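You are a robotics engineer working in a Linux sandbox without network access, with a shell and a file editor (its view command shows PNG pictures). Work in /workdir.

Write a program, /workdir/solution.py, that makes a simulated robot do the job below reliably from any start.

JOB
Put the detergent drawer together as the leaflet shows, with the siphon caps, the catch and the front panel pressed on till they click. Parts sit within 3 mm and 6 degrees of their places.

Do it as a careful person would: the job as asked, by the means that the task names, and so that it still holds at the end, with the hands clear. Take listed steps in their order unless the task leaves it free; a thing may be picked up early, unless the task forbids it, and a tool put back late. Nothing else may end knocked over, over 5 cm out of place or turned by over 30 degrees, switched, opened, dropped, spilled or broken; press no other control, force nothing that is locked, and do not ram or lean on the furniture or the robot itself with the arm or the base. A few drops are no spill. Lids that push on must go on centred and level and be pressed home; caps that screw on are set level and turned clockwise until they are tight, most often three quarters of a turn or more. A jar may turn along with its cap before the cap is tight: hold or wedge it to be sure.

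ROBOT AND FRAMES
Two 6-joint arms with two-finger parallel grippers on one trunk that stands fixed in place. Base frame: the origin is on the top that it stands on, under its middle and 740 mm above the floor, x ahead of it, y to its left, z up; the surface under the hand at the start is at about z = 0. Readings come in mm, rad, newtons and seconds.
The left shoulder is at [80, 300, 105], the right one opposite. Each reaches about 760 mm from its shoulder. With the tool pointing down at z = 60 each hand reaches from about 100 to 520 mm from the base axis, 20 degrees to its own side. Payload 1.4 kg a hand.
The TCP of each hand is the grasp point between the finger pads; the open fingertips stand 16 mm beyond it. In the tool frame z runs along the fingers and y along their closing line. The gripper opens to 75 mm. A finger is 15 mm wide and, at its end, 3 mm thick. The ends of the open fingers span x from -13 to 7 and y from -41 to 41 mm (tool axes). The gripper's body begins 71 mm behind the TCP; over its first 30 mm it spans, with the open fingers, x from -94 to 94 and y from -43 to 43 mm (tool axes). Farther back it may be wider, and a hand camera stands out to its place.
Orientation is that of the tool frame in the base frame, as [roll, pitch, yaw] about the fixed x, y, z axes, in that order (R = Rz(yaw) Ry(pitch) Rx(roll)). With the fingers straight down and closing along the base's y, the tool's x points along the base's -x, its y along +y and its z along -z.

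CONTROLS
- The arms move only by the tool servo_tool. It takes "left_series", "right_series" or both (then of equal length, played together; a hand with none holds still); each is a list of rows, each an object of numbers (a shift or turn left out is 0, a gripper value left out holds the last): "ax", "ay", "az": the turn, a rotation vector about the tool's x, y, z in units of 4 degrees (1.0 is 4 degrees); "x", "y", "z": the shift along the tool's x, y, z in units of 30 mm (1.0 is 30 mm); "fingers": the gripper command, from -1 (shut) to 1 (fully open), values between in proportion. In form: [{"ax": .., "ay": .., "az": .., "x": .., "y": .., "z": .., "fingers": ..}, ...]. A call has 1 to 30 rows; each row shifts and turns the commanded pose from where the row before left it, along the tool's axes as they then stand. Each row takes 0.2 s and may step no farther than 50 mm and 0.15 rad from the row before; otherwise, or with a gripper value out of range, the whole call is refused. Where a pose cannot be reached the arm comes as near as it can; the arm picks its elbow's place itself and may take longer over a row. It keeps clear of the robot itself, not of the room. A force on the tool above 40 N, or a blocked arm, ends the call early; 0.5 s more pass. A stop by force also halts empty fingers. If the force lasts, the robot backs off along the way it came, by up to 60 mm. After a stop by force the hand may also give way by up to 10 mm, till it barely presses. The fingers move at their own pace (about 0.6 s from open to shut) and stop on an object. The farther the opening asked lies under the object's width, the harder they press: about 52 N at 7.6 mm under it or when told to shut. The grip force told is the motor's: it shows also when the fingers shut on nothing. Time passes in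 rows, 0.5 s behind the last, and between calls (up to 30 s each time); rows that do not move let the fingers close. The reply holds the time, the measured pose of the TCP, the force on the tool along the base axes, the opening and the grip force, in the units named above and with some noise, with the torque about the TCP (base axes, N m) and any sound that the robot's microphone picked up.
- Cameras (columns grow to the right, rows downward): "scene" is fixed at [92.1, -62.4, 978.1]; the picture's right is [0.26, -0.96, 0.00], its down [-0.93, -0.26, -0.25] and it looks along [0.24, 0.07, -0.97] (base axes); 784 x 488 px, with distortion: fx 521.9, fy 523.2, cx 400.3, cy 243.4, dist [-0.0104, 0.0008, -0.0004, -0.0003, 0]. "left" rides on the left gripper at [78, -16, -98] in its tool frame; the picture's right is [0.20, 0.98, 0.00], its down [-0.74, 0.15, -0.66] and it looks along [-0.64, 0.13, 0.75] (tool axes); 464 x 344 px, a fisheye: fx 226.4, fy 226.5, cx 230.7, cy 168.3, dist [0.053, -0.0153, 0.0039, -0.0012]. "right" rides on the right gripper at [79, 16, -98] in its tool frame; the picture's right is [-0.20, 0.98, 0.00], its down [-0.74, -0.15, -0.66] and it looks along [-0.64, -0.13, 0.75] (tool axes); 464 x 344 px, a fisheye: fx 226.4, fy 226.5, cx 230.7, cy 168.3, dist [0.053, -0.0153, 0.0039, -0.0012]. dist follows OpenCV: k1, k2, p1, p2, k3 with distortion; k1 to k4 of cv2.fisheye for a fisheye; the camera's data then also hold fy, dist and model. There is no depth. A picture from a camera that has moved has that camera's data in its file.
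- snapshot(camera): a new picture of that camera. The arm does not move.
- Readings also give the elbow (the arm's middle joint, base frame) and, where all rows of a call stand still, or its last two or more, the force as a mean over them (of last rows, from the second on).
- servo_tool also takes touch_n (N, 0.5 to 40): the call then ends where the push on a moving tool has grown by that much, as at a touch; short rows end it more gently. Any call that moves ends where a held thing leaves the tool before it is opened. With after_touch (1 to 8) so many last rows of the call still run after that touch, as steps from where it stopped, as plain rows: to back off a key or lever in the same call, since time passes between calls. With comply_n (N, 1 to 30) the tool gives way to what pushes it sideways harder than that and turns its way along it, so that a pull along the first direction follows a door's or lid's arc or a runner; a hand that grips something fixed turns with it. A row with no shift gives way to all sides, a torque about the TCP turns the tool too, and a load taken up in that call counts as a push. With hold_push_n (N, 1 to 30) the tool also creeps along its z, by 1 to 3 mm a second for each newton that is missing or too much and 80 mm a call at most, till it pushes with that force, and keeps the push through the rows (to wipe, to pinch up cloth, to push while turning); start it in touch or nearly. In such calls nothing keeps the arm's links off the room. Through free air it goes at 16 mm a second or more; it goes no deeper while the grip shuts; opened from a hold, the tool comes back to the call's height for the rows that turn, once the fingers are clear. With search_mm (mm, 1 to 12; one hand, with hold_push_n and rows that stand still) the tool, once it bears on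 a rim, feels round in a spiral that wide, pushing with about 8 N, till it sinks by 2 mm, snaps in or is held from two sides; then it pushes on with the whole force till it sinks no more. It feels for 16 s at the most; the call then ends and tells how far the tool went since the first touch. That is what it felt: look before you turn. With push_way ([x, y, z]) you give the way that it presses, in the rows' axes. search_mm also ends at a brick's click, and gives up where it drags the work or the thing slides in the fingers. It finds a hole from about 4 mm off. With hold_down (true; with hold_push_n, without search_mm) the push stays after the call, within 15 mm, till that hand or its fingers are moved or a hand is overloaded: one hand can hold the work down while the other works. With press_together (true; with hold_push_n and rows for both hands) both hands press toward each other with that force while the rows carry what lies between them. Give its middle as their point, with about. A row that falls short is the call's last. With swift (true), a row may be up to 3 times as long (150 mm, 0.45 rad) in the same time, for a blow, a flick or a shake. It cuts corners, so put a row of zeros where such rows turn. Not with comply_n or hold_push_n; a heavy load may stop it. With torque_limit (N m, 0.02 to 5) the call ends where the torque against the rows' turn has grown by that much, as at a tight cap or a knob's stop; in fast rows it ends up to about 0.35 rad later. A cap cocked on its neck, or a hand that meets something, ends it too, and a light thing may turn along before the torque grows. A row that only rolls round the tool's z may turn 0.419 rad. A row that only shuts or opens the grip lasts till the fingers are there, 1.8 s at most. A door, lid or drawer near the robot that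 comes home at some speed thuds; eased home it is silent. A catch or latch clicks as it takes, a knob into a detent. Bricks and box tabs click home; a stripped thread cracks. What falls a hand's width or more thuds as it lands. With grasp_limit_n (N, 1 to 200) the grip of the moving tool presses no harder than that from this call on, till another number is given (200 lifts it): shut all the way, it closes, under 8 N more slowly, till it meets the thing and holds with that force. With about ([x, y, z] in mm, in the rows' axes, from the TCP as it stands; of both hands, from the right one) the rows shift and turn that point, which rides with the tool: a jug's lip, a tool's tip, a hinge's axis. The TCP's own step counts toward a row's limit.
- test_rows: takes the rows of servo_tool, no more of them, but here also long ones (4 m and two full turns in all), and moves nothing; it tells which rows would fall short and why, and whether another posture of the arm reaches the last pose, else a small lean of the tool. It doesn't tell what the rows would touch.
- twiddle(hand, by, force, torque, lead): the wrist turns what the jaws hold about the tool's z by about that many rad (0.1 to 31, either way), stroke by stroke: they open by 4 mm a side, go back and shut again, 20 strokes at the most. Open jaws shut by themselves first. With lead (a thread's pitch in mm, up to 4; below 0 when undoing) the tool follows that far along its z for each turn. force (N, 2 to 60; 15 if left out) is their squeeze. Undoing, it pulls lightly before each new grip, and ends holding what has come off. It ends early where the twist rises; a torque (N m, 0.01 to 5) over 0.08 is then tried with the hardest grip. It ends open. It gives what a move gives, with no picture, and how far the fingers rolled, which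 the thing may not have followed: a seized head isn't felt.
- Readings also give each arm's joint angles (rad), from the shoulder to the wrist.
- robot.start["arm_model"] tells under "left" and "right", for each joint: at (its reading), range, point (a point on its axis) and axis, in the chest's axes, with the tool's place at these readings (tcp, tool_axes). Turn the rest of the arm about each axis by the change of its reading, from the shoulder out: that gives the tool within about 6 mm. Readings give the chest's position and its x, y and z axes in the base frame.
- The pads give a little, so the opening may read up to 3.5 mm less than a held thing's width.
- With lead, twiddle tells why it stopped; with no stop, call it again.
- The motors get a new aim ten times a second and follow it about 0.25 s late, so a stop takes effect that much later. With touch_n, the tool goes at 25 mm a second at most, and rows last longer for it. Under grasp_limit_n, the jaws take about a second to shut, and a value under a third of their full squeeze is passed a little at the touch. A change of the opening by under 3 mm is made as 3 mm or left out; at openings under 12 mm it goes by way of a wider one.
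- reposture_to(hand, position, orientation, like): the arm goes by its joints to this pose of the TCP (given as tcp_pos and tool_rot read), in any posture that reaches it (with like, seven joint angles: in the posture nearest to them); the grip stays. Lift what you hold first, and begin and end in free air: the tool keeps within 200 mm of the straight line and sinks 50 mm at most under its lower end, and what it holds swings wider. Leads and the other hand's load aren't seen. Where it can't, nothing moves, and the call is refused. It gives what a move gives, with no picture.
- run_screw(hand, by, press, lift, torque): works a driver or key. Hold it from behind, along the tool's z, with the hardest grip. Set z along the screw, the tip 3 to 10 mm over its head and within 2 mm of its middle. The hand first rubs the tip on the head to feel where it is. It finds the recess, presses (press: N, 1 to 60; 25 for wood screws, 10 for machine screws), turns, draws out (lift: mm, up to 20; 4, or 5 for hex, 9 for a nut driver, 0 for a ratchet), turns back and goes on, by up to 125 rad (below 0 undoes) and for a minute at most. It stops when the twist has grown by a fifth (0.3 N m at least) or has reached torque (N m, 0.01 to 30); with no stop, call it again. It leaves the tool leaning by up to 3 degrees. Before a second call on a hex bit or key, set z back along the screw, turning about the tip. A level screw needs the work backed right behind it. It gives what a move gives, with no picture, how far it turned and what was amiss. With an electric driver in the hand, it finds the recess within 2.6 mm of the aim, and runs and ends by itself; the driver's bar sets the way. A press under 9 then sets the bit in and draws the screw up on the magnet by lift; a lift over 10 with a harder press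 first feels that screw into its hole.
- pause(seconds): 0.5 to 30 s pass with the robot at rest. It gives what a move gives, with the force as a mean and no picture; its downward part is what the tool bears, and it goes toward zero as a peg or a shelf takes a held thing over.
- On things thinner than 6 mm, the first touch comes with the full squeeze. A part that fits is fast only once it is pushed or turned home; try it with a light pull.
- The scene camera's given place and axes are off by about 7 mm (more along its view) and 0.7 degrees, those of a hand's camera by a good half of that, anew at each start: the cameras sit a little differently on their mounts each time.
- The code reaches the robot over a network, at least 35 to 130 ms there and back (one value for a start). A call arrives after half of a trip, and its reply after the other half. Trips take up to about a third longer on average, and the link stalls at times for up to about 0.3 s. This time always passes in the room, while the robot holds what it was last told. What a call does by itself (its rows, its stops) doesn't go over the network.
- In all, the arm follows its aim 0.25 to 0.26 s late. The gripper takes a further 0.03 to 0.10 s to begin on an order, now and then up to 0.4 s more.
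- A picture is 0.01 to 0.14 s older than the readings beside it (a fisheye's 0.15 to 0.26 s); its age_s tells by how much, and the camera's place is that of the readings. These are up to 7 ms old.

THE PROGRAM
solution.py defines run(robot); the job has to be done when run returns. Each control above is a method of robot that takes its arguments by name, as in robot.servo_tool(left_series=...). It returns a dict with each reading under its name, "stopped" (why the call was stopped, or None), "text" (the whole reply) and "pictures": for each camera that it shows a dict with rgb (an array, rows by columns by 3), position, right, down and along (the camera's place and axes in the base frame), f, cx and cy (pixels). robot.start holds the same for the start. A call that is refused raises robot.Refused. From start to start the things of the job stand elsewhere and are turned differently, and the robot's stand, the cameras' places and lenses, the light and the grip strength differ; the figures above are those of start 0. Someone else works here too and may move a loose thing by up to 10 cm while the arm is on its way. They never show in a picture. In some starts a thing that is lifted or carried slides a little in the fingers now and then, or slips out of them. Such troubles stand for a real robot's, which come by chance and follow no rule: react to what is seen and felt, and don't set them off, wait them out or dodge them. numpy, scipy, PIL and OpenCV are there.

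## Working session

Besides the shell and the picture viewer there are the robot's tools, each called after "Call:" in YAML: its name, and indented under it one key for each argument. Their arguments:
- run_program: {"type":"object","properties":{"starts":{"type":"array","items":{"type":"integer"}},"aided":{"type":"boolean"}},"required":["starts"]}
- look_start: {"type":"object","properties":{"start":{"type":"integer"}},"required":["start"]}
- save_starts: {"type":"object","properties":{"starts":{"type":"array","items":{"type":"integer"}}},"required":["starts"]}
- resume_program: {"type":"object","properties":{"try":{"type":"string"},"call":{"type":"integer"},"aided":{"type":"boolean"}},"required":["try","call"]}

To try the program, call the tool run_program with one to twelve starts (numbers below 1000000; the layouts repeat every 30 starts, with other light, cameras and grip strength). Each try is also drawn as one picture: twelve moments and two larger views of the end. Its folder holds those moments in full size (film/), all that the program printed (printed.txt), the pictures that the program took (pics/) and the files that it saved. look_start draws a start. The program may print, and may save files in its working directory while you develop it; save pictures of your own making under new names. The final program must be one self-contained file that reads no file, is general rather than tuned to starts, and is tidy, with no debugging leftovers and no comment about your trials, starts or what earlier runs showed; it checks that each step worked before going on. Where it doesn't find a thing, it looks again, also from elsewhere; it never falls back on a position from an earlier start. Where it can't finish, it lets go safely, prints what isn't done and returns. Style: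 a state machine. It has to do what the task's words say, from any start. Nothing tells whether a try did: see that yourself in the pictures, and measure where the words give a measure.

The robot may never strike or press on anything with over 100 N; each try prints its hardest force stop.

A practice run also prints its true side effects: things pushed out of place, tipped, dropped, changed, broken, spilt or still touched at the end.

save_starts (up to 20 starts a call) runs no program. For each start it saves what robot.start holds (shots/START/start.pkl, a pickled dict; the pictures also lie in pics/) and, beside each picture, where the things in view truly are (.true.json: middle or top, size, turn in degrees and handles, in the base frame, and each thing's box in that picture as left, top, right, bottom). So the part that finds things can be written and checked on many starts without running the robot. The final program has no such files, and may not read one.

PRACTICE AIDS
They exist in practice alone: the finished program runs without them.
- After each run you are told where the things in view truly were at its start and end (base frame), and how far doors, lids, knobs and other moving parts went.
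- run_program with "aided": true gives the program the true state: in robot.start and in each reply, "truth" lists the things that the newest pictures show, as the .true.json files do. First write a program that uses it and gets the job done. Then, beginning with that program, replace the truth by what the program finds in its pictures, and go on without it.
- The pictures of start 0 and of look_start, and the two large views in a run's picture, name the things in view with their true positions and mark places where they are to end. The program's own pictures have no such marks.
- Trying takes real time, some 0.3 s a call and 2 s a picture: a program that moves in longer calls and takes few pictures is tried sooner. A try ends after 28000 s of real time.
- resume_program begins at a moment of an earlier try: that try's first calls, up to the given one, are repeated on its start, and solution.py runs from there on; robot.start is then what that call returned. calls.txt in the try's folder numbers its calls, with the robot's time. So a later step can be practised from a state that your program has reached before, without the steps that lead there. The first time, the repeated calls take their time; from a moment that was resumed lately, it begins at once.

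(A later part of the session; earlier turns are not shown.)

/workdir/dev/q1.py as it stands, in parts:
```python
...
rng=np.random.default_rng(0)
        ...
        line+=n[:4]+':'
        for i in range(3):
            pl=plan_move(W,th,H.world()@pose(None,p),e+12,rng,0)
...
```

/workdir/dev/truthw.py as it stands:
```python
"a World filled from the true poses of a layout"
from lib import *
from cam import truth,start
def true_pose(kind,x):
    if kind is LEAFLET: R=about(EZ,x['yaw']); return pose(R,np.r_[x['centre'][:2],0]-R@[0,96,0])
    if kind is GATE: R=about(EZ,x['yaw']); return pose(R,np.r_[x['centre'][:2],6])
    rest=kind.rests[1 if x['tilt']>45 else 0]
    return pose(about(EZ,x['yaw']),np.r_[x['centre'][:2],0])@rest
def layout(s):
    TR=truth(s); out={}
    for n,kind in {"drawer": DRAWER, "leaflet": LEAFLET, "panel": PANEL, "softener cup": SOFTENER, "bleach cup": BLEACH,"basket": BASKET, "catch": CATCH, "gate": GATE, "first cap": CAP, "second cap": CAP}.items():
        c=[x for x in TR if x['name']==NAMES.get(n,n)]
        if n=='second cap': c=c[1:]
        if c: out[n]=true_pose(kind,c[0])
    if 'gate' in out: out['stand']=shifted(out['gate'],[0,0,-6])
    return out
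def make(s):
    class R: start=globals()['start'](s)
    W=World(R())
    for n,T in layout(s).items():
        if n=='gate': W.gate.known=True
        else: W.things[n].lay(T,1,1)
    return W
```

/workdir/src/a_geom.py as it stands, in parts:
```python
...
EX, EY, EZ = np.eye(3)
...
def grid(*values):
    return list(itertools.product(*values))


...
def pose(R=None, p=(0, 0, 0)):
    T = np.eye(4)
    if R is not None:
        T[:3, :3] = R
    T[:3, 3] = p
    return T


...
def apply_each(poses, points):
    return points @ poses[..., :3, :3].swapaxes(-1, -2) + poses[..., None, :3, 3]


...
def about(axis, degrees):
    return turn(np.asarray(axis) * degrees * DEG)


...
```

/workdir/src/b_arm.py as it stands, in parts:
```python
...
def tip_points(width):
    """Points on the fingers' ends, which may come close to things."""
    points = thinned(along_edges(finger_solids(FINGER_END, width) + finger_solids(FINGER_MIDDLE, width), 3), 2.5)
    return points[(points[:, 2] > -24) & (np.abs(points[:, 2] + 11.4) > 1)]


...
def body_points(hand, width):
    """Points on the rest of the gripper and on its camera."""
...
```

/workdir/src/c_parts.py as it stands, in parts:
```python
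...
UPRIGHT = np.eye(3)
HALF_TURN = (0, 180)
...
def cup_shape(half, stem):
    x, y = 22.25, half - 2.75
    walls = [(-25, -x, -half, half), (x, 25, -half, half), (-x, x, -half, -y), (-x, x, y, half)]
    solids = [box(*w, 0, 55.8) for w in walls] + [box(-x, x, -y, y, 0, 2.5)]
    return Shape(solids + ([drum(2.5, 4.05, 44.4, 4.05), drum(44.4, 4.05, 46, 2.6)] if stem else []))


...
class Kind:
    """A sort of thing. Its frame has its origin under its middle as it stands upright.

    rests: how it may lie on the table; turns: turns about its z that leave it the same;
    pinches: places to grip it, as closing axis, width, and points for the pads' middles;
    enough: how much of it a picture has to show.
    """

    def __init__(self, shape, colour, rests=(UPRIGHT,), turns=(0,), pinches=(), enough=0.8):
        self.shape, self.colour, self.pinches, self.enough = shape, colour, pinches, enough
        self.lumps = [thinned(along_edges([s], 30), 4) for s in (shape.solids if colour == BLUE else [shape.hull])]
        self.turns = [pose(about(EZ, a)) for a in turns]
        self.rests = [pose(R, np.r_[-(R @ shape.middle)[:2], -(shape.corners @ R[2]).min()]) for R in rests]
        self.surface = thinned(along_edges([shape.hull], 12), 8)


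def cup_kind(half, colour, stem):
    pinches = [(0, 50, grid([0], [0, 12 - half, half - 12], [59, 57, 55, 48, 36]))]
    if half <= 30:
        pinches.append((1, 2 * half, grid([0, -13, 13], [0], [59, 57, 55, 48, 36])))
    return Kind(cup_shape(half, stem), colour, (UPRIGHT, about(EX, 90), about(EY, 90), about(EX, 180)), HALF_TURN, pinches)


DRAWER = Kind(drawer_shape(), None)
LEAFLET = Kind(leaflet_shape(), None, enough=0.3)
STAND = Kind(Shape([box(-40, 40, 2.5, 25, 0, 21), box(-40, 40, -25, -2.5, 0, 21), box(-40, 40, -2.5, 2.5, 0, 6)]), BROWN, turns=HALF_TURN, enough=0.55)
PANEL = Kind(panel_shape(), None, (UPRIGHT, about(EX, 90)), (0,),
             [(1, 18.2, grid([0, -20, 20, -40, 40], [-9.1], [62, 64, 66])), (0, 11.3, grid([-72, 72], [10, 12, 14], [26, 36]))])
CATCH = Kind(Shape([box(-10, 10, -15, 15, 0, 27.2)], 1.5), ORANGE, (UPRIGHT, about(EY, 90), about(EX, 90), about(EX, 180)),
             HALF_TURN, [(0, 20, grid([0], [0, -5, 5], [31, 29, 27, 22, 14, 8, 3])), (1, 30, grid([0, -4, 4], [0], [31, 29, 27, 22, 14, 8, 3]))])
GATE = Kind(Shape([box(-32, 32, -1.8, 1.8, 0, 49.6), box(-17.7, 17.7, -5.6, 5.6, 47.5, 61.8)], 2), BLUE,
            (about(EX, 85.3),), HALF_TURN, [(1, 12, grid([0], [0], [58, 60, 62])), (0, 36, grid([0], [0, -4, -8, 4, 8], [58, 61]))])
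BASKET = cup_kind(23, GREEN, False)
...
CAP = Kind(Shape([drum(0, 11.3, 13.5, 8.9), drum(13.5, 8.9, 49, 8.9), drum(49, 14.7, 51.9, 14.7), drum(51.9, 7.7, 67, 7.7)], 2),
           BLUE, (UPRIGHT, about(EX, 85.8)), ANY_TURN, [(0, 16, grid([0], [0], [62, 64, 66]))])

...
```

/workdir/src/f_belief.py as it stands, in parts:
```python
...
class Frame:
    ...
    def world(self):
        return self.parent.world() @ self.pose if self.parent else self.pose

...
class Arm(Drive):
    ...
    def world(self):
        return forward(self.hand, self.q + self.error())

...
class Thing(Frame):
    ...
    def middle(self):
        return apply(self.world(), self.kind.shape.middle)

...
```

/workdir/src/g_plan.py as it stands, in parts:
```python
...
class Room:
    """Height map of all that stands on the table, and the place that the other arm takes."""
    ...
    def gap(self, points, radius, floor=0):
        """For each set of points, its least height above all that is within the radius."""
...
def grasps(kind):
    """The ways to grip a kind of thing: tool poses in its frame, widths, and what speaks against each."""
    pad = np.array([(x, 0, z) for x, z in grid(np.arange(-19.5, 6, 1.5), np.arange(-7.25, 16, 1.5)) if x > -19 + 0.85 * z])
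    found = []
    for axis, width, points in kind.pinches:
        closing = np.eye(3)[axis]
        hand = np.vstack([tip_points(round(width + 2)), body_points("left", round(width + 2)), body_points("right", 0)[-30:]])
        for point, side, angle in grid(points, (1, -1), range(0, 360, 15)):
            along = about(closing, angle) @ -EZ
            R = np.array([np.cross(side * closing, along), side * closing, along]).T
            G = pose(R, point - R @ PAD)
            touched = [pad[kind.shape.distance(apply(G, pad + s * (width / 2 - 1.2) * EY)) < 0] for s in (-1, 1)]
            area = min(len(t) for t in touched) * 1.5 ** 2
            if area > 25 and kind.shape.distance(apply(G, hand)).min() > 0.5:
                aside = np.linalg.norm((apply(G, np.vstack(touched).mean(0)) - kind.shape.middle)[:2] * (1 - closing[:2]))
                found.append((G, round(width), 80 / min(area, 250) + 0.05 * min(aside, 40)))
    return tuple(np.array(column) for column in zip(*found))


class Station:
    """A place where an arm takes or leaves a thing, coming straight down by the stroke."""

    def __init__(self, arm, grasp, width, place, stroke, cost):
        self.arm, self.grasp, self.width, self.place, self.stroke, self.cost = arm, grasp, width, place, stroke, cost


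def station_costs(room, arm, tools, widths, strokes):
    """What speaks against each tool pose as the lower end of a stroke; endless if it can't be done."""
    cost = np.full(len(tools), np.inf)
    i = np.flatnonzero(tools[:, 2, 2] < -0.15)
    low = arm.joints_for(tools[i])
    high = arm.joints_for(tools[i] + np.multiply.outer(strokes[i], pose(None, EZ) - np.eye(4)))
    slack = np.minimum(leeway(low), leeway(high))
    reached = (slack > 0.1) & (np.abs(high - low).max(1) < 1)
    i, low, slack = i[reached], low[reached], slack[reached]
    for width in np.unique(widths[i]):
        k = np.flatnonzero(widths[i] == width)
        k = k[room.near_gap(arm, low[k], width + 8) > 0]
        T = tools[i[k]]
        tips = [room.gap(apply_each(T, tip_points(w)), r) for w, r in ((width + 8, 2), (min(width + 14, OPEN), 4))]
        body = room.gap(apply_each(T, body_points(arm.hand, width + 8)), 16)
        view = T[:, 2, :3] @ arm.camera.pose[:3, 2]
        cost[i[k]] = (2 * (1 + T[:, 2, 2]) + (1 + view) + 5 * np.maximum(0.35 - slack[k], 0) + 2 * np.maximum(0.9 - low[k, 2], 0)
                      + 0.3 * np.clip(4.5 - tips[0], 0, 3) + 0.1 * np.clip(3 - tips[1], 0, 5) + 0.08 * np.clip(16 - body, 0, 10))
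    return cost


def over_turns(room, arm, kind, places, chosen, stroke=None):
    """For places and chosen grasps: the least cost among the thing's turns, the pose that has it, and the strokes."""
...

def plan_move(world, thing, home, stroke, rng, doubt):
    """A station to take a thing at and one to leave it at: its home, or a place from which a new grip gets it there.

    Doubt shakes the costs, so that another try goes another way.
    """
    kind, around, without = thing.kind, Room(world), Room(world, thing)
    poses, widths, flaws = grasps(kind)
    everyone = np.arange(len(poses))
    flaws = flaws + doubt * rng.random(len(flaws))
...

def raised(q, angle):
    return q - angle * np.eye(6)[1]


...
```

```bash
cd /workdir; python3 - <<'E'
p='src/c_parts.py'; s=open(p).read()
a=s.index("def cup_kind"); b=s.index("DRAWER = Kind")
s=s[:a]+'''def cup_kind(half, colour, stem):
    heights = [59, 57, 55, 48, 36]
    pinches = [(0, 50, grid([0], [0, 12 - half, half - 12], heights), 0)]
    pinches += [(1, 2 * half, grid([0, -13, 13], [0], heights), 0)] * (half <= 30)
    pinches += [(0, 3, grid([-23.6, 23.6], [0], [56, 50]), 1.5), (1, 3, grid([0], [1.4 - half, half - 1.4], [56, 50]), 1)] * stem
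    return Kind(cup_shape(half, stem), colour, (UPRIGHT, about(EX, 90), about(EY, 90), about(EX, 180)), HALF_TURN, pinches)


'''+s[b:]
s=s.replace("[62, 64, 66])), (0, 11.3, grid([-72, 72], [10, 12, 14], [26, 36]))]","[62, 64, 66]), 0),\n              (0, 11.3, grid([-72, 72], [10, 11, 12, 13, 14], [28, 38]), 0)]")
s=s.replace("[31, 29, 27, 22, 14, 8, 3])), (1, 30, grid([0, -4, 4], [0], [31, 29, 27, 22, 14, 8, 3]))]","[31, 29, 27, 22, 14, 5]), 0),\n                         (1, 30, grid([0, -4, 4, -8, 8], [0], [31, 29, 27, 24, 20, 14, 5]), 0)]")
s=s.replace("[58, 60, 62]))","[58, 60, 62]), 0)").replace("[58, 61]))","[58, 61]), 0)")
s=s.replace("[(0, 16, grid([0], [0], [62, 64, 66]))])","[(0, 16, grid([0], [0, -3, 3], [62, 64, 66]), 0), (0, 18, grid([0], [0, -3, 3], [26, 36]), 0)])")
s=s.replace("as closing axis, width, and points for the pads' middles;","as closing axis, width, points for the pads' middles, and a handicap;")
open(p,'w').write(s)
p='src/g_plan.py'; s=open(p).read()
s=s.replace("for axis, width, points in kind.pinches:","for axis, width, points, handicap in kind.pinches:")
s=s.replace("grid(points, (1, -1), range(0, 360, 15)):","grid(points, (1, -1) if len(kind.turns) == 1 else (1,), range(0, 360, 15)):")
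s=s.replace("found.append((G, round(width), 80 /","found.append((G, round(width), handicap + 80 /")
s=s.replace("(slack > 0.1) &","(slack > 0.04) &").replace("5 * np.maximum(0.35 - slack[k], 0)","25 * np.maximum(0.25 - slack[k], 0) ** 2 * 2")
a=s.index("def plan_move"); b=s.index("def raised")
s=s[:a]+'''def off_the_table(kind, rest):
    """Zero for the grasps that leave the gripper above the table when a thing rests like this, else endless."""
    poses, widths, _ = grasps(kind)
    tools = (rest @ np.array(kind.turns))[None] @ poses[:, None]
    lowest = np.minimum(apply_each(tools, tip_points(8))[..., 2].min(-1) - 2, apply_each(tools, body_points("left", 8))[..., 2].min(-1) - 6)
    return np.where(((lowest > 0) & (tools[..., 2, 2] < -0.3)).any(1), 0, np.inf)


def best_of_each_way(costs, poses):
    """The cheapest grasp of each direction."""
    order = np.argsort(costs)[:np.isfinite(costs).sum()]
    return order[np.unique(poses[order, :3, :3].round(2).reshape(-1, 9) + 0.0, axis=0, return_index=True)[1]]


def free_places(room, thing, rest, home, rng):
    """Some poses in which a thing can be set down well apart from all others, with the detours to them."""
    kind = thing.kind
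    period = 360 // len(kind.turns) if rest[2, 2] > 0.9 else 360
    turned = np.array([pose(about(EZ, yaw)) @ rest for yaw in range(0, period, 15)])
    places = np.vstack([pose(None, (x, y, 0)) @ turned for x, y in grid(range(180, 461, 40), range(-520, 521, 40))])
    places = places[room.gap(apply_each(places, kind.surface), 32) > -0.5]
    detours = sum(np.linalg.norm(places[:, :2, 3] - end[:2], axis=1) for end in (thing.middle(), home[:3, 3]))
    near = np.argsort(detours + 800 * rng.random(len(places)))[:40 if period == 15 else 200]
    return places[near], detours[near]


def plan_move(world, thing, home, stroke, rng, doubt):
    """A station to take a thing at, one to leave it at, and whether that is its home or a place for a new grip.

    Doubt shakes the costs, so that another try goes another way.
    """
    kind, around, without = thing.kind, Room(world), Room(world, thing)
    poses, widths, flaws = grasps(kind)
    everyone = np.arange(len(poses))
    flaws = flaws + doubt * rng.random(len(flaws))
    takes = [over_turns(around, arm, kind, [thing.world()], everyone, stroke if thing.parent else None) for arm in world.arms]
    fits = [over_turns(without, arm, kind, [home], everyone, stroke) for arm in world.arms]
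    take, fit = (np.array([result[0][0] for result in results]) for results in (takes, fits))
    onward, stop = 1.5 * (fit + flaws), np.full(take.shape, -1)
    if (take + onward).min() > 7 and kind is not GATE:
        now = max(kind.rests, key=lambda rest: abs(rest[2, :3] @ thing.world()[2, :3]))
        rests = [kind.rests[0]] + [now] * (now is not kind.rests[0])
        places, detours = (np.concatenate(c) for c in zip(*[free_places(without, thing, rest, home, rng) for rest in rests]))
        bare = [off_the_table(kind, rest) for rest in rests]
        roles = [*take, *(take + bare[0]), *(fit + bare[0]), bare[0] + bare[-1]]
        chosen = np.unique(np.concatenate([best_of_each_way(role + flaws, poses) for role in roles]))
        leaves = [over_turns(without, arm, kind, places, chosen) for arm in world.arms]
        between = np.array([result[0] for result in leaves])
        for _ in range(2):
            from_place = (between + onward[:, None, chosen]).min((0, 2)) + 2 + detours / 1000
            via = between + flaws[chosen] + from_place[:, None]
            stop[:, chosen] = np.where(via.min(1) < onward[:, chosen], via.argmin(1), stop[:, chosen])
            onward[:, chosen] = np.minimum(via.min(1), onward[:, chosen])
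    a, k = np.unravel_index((take + onward).argmin(), take.shape)
    if not np.isfinite(take[a, k] + onward[a, k]):
        return None
    last = stop[a, k] < 0
    ends = [(takes[a], (0, k)), (fits[a], (0, k)) if last else (leaves[a], (stop[a, k], np.searchsorted(chosen, k)))]
    return [Station(world.arms[a], poses[k], widths[k], *(column[i] for column in result)) for result, i in ends] + [last]


'''+s[b:]
s=s.replace("def __init__(self, arm, grasp, width, place, stroke, cost):","def __init__(self, arm, grasp, width, cost, place, stroke):")
open(p,'w').write(s)
E
cd dev; sed -i 's/for i in range(3):/for i in range(4):/' q1.py; timeout 550 python3 q1.py 'range(30)'
```

```text
554 1272 184 720 770 418 161 2.1
0: pane:l11(+45,1.4>-45,1.5)l18(-15,0.5>-15,0.5) catc:r30(+15,0.2>+15,0.8) gate:r12(-30,1.1>-30,0.9) bask:l50(+0,0.2>+0,0.4) blea:l50(+30,1.5>+30,0.3) soft:r3(+0,0.2>+0,1.1) firs:r16(+15,0.5>+15,0.3) seco:r16(-41,1.3>+45,0.6)  1
1: pane:l11(+0,0.2>+0,0.2)l11(+45,1.1>-45,1.5)l18(-15,0.5>-15,0.5) catc:r20(-15,0.5>-15,1.1) gate:r12(-30,1.9>-30,0.9) bask:l46(-30,1.2>-30,0.9) blea:l50(-30,0.9>-30,0.9) soft:r50(-15,0.5>-15,0.6) firs:r18(+19,0.2>+19,0.2)r16(-41,1.3>+45,0.6) seco:r18(-19,0.6>-19,0.6)r16(+41,1.5>-45,1.5)  3
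2: pane:l11(+0,0.2>+0,0.2)l11(+45,1.1>-45,1.5)l18(+0,0.2>+0,0.4) catc:l30(-15,1.1>-15,0.6)r30(-45,1.7>+45,1.0)l30(+30,0.3>+30,0.4) gate:r12(-45,1.5>-45,1.5) bask:l50(+0,0.6>+0,0.4) blea:l50(-15,0.5>-15,0.6) soft:l50(-30,0.9>-30,0.9) firs:r16(-41,1.9>+45,0.7) seco:r16(-41,1.3>+45,0.6)  2
3: pane:l11(+0,0.2>+0,0.2)l11(+45,1.1>-45,1.5)l18(-15,0.5>-15,0.5) catc:r30(+30,0.6>+30,0.3) gate:r12(+30,0.9>+30,0.8) bask:l46(-15,0.6>-15,0.6) blea:l50(+15,1.2>+15,0.2) soft:r50(+0,0.2>+0,0.6) firs:r16(-41,1.3>+45,0.6) seco:r16(-29,1.1>+60,1.1)r16(+15,0.6>+15,0.2)  2
4: pane:l11(+0,0.2>+0,0.2)l11(+45,1.1>-45,1.5)l18(+0,0.2>+0,0.4) catc:r30(-15,1.9>-15,0.6)l30(-45,1.7>+45,1.9) gate:r12(-30,0.9>-30,0.9) bask:l46(+30,0.5>+30,0.9) blea:l50(-15,0.5>-15,0.6) soft:r50(+15,0.2>+15,0.2) firs:r16(+26,0.7>-60,2.2) seco:r16(+15,0.5>+15,0.3)  2
5: pane:l11(+0,0.2>+0,0.2)l11(+45,1.1>-45,1.5)l18(+0,0.2>+0,0.4) catc:l20(-15,0.8>-15,0.9) gate:r12(-30,0.9>-30,0.9) bask:l50(+0,0.2>+0,0.4) blea:l60(+0,0.2>+0,0.7) soft:l50(+0,0.3>+0,0.4) firs:l16(+15,0.5>+15,0.2) seco:l16(+15,0.6>+15,0.2)  1
6: pane:l18(+0,0.2>+0,1.4) catc:l30(+0,0.3>+0,0.2) gate:r12(-45,1.5>-45,1.6) bask:l50(-15,1.0>-15,0.6) blea:l60(+0,0.2>+0,0.4) soft:l50(-45,1.5>-45,1.8) firs:l16(+15,0.5>+15,0.2) seco:NONE  1
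7: pane:l11(+0,0.2>+0,0.2)l11(+45,1.1>-45,1.5)l18(+0,0.2>+0,0.5) catc:r30(+0,0.2>+0,0.2)l30(-45,1.7>+45,1.9) gate:r12(-30,0.9>-30,0.9) bask:l46(+15,0.2>+15,0.2) blea:l60(+30,0.5>+30,0.3) soft:r3(-15,0.5>-15,1.1) firs:l16(+15,0.7>+15,0.2) seco:r16(+30,0.6>+30,0.3)  2
8: pane:l11(+45,1.1>-45,1.5)r18(+0,0.2>+0,0.7) catc:r20(-15,0.5>-15,1.7) gate:r12(-30,0.9>-30,0.9) bask:NONE blea:r60(+0,0.2>+0,0.4) soft:r50(+0,0.2>+0,0.3) firs:r16(-41,1.4>+45,0.6) seco:NONE  2
9: pane:l11(-45,2.1>+45,0.6)l18(-15,0.5>-15,0.5) catc:r20(-15,0.5>-15,0.9) gate:r12(-15,0.9>-15,0.7) bask:l50(+0,0.2>+0,0.7) blea:l60(-15,0.5>-15,1.1) soft:l50(-30,0.9>-30,1.1) firs:r16(+15,0.5>+15,0.2) seco:r16(+15,0.5>+15,0.2)  1
10: pane:l18(+0,0.2>+0,0.5) catc:r30(-15,0.6>-15,0.6)l30(+30,0.3>-60,2.4) gate:r12(-15,0.9>-15,1.6) bask:l46(+0,0.2>+0,0.4) blea:l60(-15,0.6>-15,0.6) soft:r50(+0,0.2>+0,0.6) firs:r16(+30,0.6>+30,0.3) seco:r16(-41,1.3>+45,0.6)  1
11: pane:l11(+0,0.2>+0,0.2)l11(+45,1.1>-45,1.5)l18(-15,0.5>-15,0.5) catc:r20(-15,0.5>-15,1.0) gate:r12(-30,1.9>-30,0.9) bask:l50(+0,0.2>+0,0.9) blea:l50(-30,0.9>-30,0.9) soft:r50(-15,1.5>-15,0.6) firs:r16(+30,0.6>+30,0.3) seco:r16(+30,0.7>+30,0.3)  1
12: pane:l11(+0,0.2>+0,0.2)l11(+45,1.1>-45,1.5)l18(+0,0.2>+0,0.5) catc:r30(+0,0.7>+0,0.2)l30(-45,1.7>+45,1.9) gate:r12(-45,1.5>-45,1.5) bask:l46(+15,0.2>+15,0.2) blea:l50(-30,0.9>-30,0.9) soft:l50(+0,0.2>+0,0.4) firs:l16(+15,0.5>+15,0.2) seco:r16(-41,1.3>+45,1.0)  1
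13: pane:r11(-45,2.1>+45,1.0)r18(-30,1.1>-30,1.5) catc:r30(+0,0.5>+0,0.2)r30(-45,1.7>+45,1.0)r20(+15,0.2>+15,0.4) gate:r12(-15,0.9>-15,0.5) bask:r50(-15,0.5>-15,0.9) blea:l50(-15,0.5>-15,0.6) soft:r50(-30,0.9>-30,0.9) firs:r18(+19,1.0>+19,0.2)l16(-41,1.3>+45,0.6) seco:r16(+30,0.6>+30,0.5)  3
14: pane:l18(-15,0.5>-15,0.5) catc:r30(+15,0.2>+15,0.2)r30(-45,2.3>+45,1.1) gate:r12(+30,0.9>+30,0.9) bask:l50(-15,0.5>-15,0.6) blea:l50(-30,0.9>-30,0.9) soft:r50(-15,0.5>-15,0.6) firs:r16(+30,0.6>+30,0.3) seco:r16(-41,1.7>+45,0.6)  1
15: pane:l11(+45,2.6>-45,1.5)l18(+0,0.2>+0,0.5) catc:l30(+0,0.3>+0,0.2)l30(-45,1.7>+45,1.9) gate:r12(-45,1.5>-45,1.5) bask:l46(+15,0.2>+15,0.2) blea:l60(+15,0.2>+15,0.2) soft:l50(-45,1.5>-45,1.8) firs:l16(+30,0.8>+30,0.3) seco:l16(-41,2.1>+45,1.2)  1
16: pane:l11(+0,0.2>+0,0.2)l11(+45,1.1>-45,1.5)l18(+15,0.2>+15,0.3) catc:r30(+0,0.4>+0,0.2)r30(+30,0.3>-60,2.4) gate:l12(-30,0.9>-30,1.3) bask:l46(+15,0.2>+15,0.2) blea:l60(+0,0.9>+0,0.5) soft:l50(-30,1.2>-30,0.9) firs:r16(-41,1.3>+45,0.9) seco:l16(+30,0.6>+30,0.3)  2
17: pane:l18(+0,0.3>+0,0.5) catc:r20(+0,0.6>+0,0.2) gate:r12(-15,0.5>-15,0.5) bask:l46(+15,0.2>+15,0.2) blea:l60(+0,0.2>+0,0.6) soft:r50(+15,0.2>+15,0.3) firs:r16(+29,1.2>-60,2.2) seco:r16(+15,0.5>+15,0.2)  1
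18: pane:l11(+0,0.2>+0,0.2)r11(+45,1.1>-45,1.5)r18(-30,1.1>-30,1.2) catc:r30(+0,0.3>+0,0.5) gate:r12(-15,0.9>-15,0.5) bask:l50(-30,0.9>-30,0.9) blea:l50(-15,0.5>-15,0.6) soft:r50(-30,0.9>-30,0.9) firs:r16(+30,0.8>+30,0.3) seco:r16(+30,0.6>+30,0.5)  1
19: pane:l18(+0,0.2>+0,0.5) catc:l30(+15,0.8>+15,0.9) gate:r12(-30,1.8>-30,0.9) bask:l46(+0,0.2>+0,0.6) blea:l50(-15,0.5>-15,0.7) soft:r50(+15,0.2>+15,0.2) firs:r16(+30,0.6>+30,0.3) seco:r18(-4,0.3>-4,0.4)r16(-41,1.3>+45,0.6)  2
20: pane:l11(+0,0.2>+0,0.2)l11(+45,1.1>-45,1.5)l18(+0,0.2>+0,0.6) catc:r30(-30,2.3>+60,1.4) gate:r12(+30,0.3>+30,1.1) bask:l46(+0,0.2>+0,0.4) blea:l50(-15,0.5>-15,0.6) soft:r3(-30,0.9>-30,1.9) firs:l16(+30,0.6>+30,0.3) seco:r16(+15,0.5>+15,0.3)  2
21: pane:r11(+45,1.1>-45,1.5)l18(+0,0.2>+0,1.0) catc:r30(-45,1.7>+45,3.7) gate:r12(-15,0.9>-15,1.2) bask:l50(-30,0.9>-30,0.9) blea:r50(-15,0.6>-15,0.6) soft:r50(+0,0.8>+0,0.5) firs:r18(-4,0.3>-4,0.4)r16(-41,1.3>+45,0.6) seco:r16(+15,0.5>+15,0.2)  2
22: pane:l18(+15,0.2>+15,0.2) catc:r30(+0,0.2>+0,0.2)r30(+30,0.3>-60,2.4) gate:r12(-15,0.7>-15,0.8) bask:l46(+0,0.2>+0,0.4) blea:l60(+15,0.2>+15,0.2) soft:l50(-15,0.5>-15,0.6) firs:r16(-41,1.3>+45,0.6) seco:r16(+30,0.6>+30,0.3)  1
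23: pane:l18(-15,0.5>-15,0.5) catc:r20(-30,0.9>-30,1.1) gate:r12(+30,0.9>+30,1.0) bask:r46(+15,0.2>+15,0.2) blea:l60(-15,0.5>-15,0.6) soft:r3(+15,0.3>+15,0.2) firs:r16(+26,1.3>-60,2.2) seco:r16(+15,0.5>+15,0.2)  1
24: pane:l11(+45,1.1>-45,1.5)l18(-15,0.5>-15,0.5) catc:r30(+30,0.3>+30,0.8) gate:r12(-15,0.9>-15,1.2) bask:l50(+15,0.2>+15,0.2) blea:l60(-15,0.8>-15,0.6) soft:r50(+0,0.2>+0,0.5) firs:r16(-41,1.5>+45,0.6) seco:r16(+15,0.6>+15,0.2)  1
25: pane:l11(+45,1.2>-45,1.5)l18(-15,0.5>-15,0.5) catc:r30(-45,2.3>+45,1.3) gate:r12(-30,1.8>-30,0.9) bask:l50(-15,0.5>-15,0.6) blea:l50(-30,0.9>-30,0.9) soft:r50(+0,0.2>+0,0.8) firs:r16(+15,0.5>+15,0.4) seco:r16(+30,0.7>+30,0.3)  1
26: pane:l11(+15,0.2>+15,0.2)l11(+45,1.1>-45,1.5)l18(+0,0.2>+0,0.4) catc:r20(-15,0.5>-15,0.9) gate:r12(-30,0.9>-30,0.9) bask:l50(+15,0.3>+15,0.2) blea:l50(+0,0.2>+0,0.7) soft:l50(+15,0.2>+15,0.2) firs:r18(+19,0.3>+19,0.2)r16(-41,1.3>+45,0.6) seco:r18(-16,0.8>-4,0.3)r16(-41,1.3>+45,0.8)  3
27: pane:r11(-45,2.1>+45,0.9)l18(-15,0.5>-15,0.5) catc:r30(+0,0.2>+0,0.2)r30(-45,1.7>+45,1.3) gate:r12(-30,1.9>-30,0.9) bask:l50(-15,0.7>-15,0.6) blea:l50(-30,0.9>-30,0.9) soft:r50(+0,0.2>+0,1.0) firs:r16(+30,0.6>+30,0.3) seco:r16(+26,1.8>-60,2.2)  1
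28: pane:l11(+45,2.1>-45,1.5)l18(+0,0.2>+0,0.4) catc:l30(-15,0.6>-15,1.3) gate:r12(-45,1.5>-45,1.5) bask:l46(+0,0.2>+0,0.4) blea:l50(-30,0.9>-30,0.9) soft:r3(-15,0.5>-15,0.9) firs:l16(+30,0.6>+30,0.3) seco:r16(-41,1.4>+45,0.6)  1
29: pane:r11(-45,2.1>+45,0.6)r18(-15,0.5>-15,0.5) catc:r20(-15,0.5>-15,0.9) gate:r12(-30,1.9>-30,0.9) bask:l50(+0,0.2>+0,1.0) blea:l60(-30,0.9>-30,0.9) soft:r50(+0,0.8>+0,0.7) firs:r16(+30,0.6>+30,0.3) seco:r16(+15,0.5>+15,0.3)  1
```

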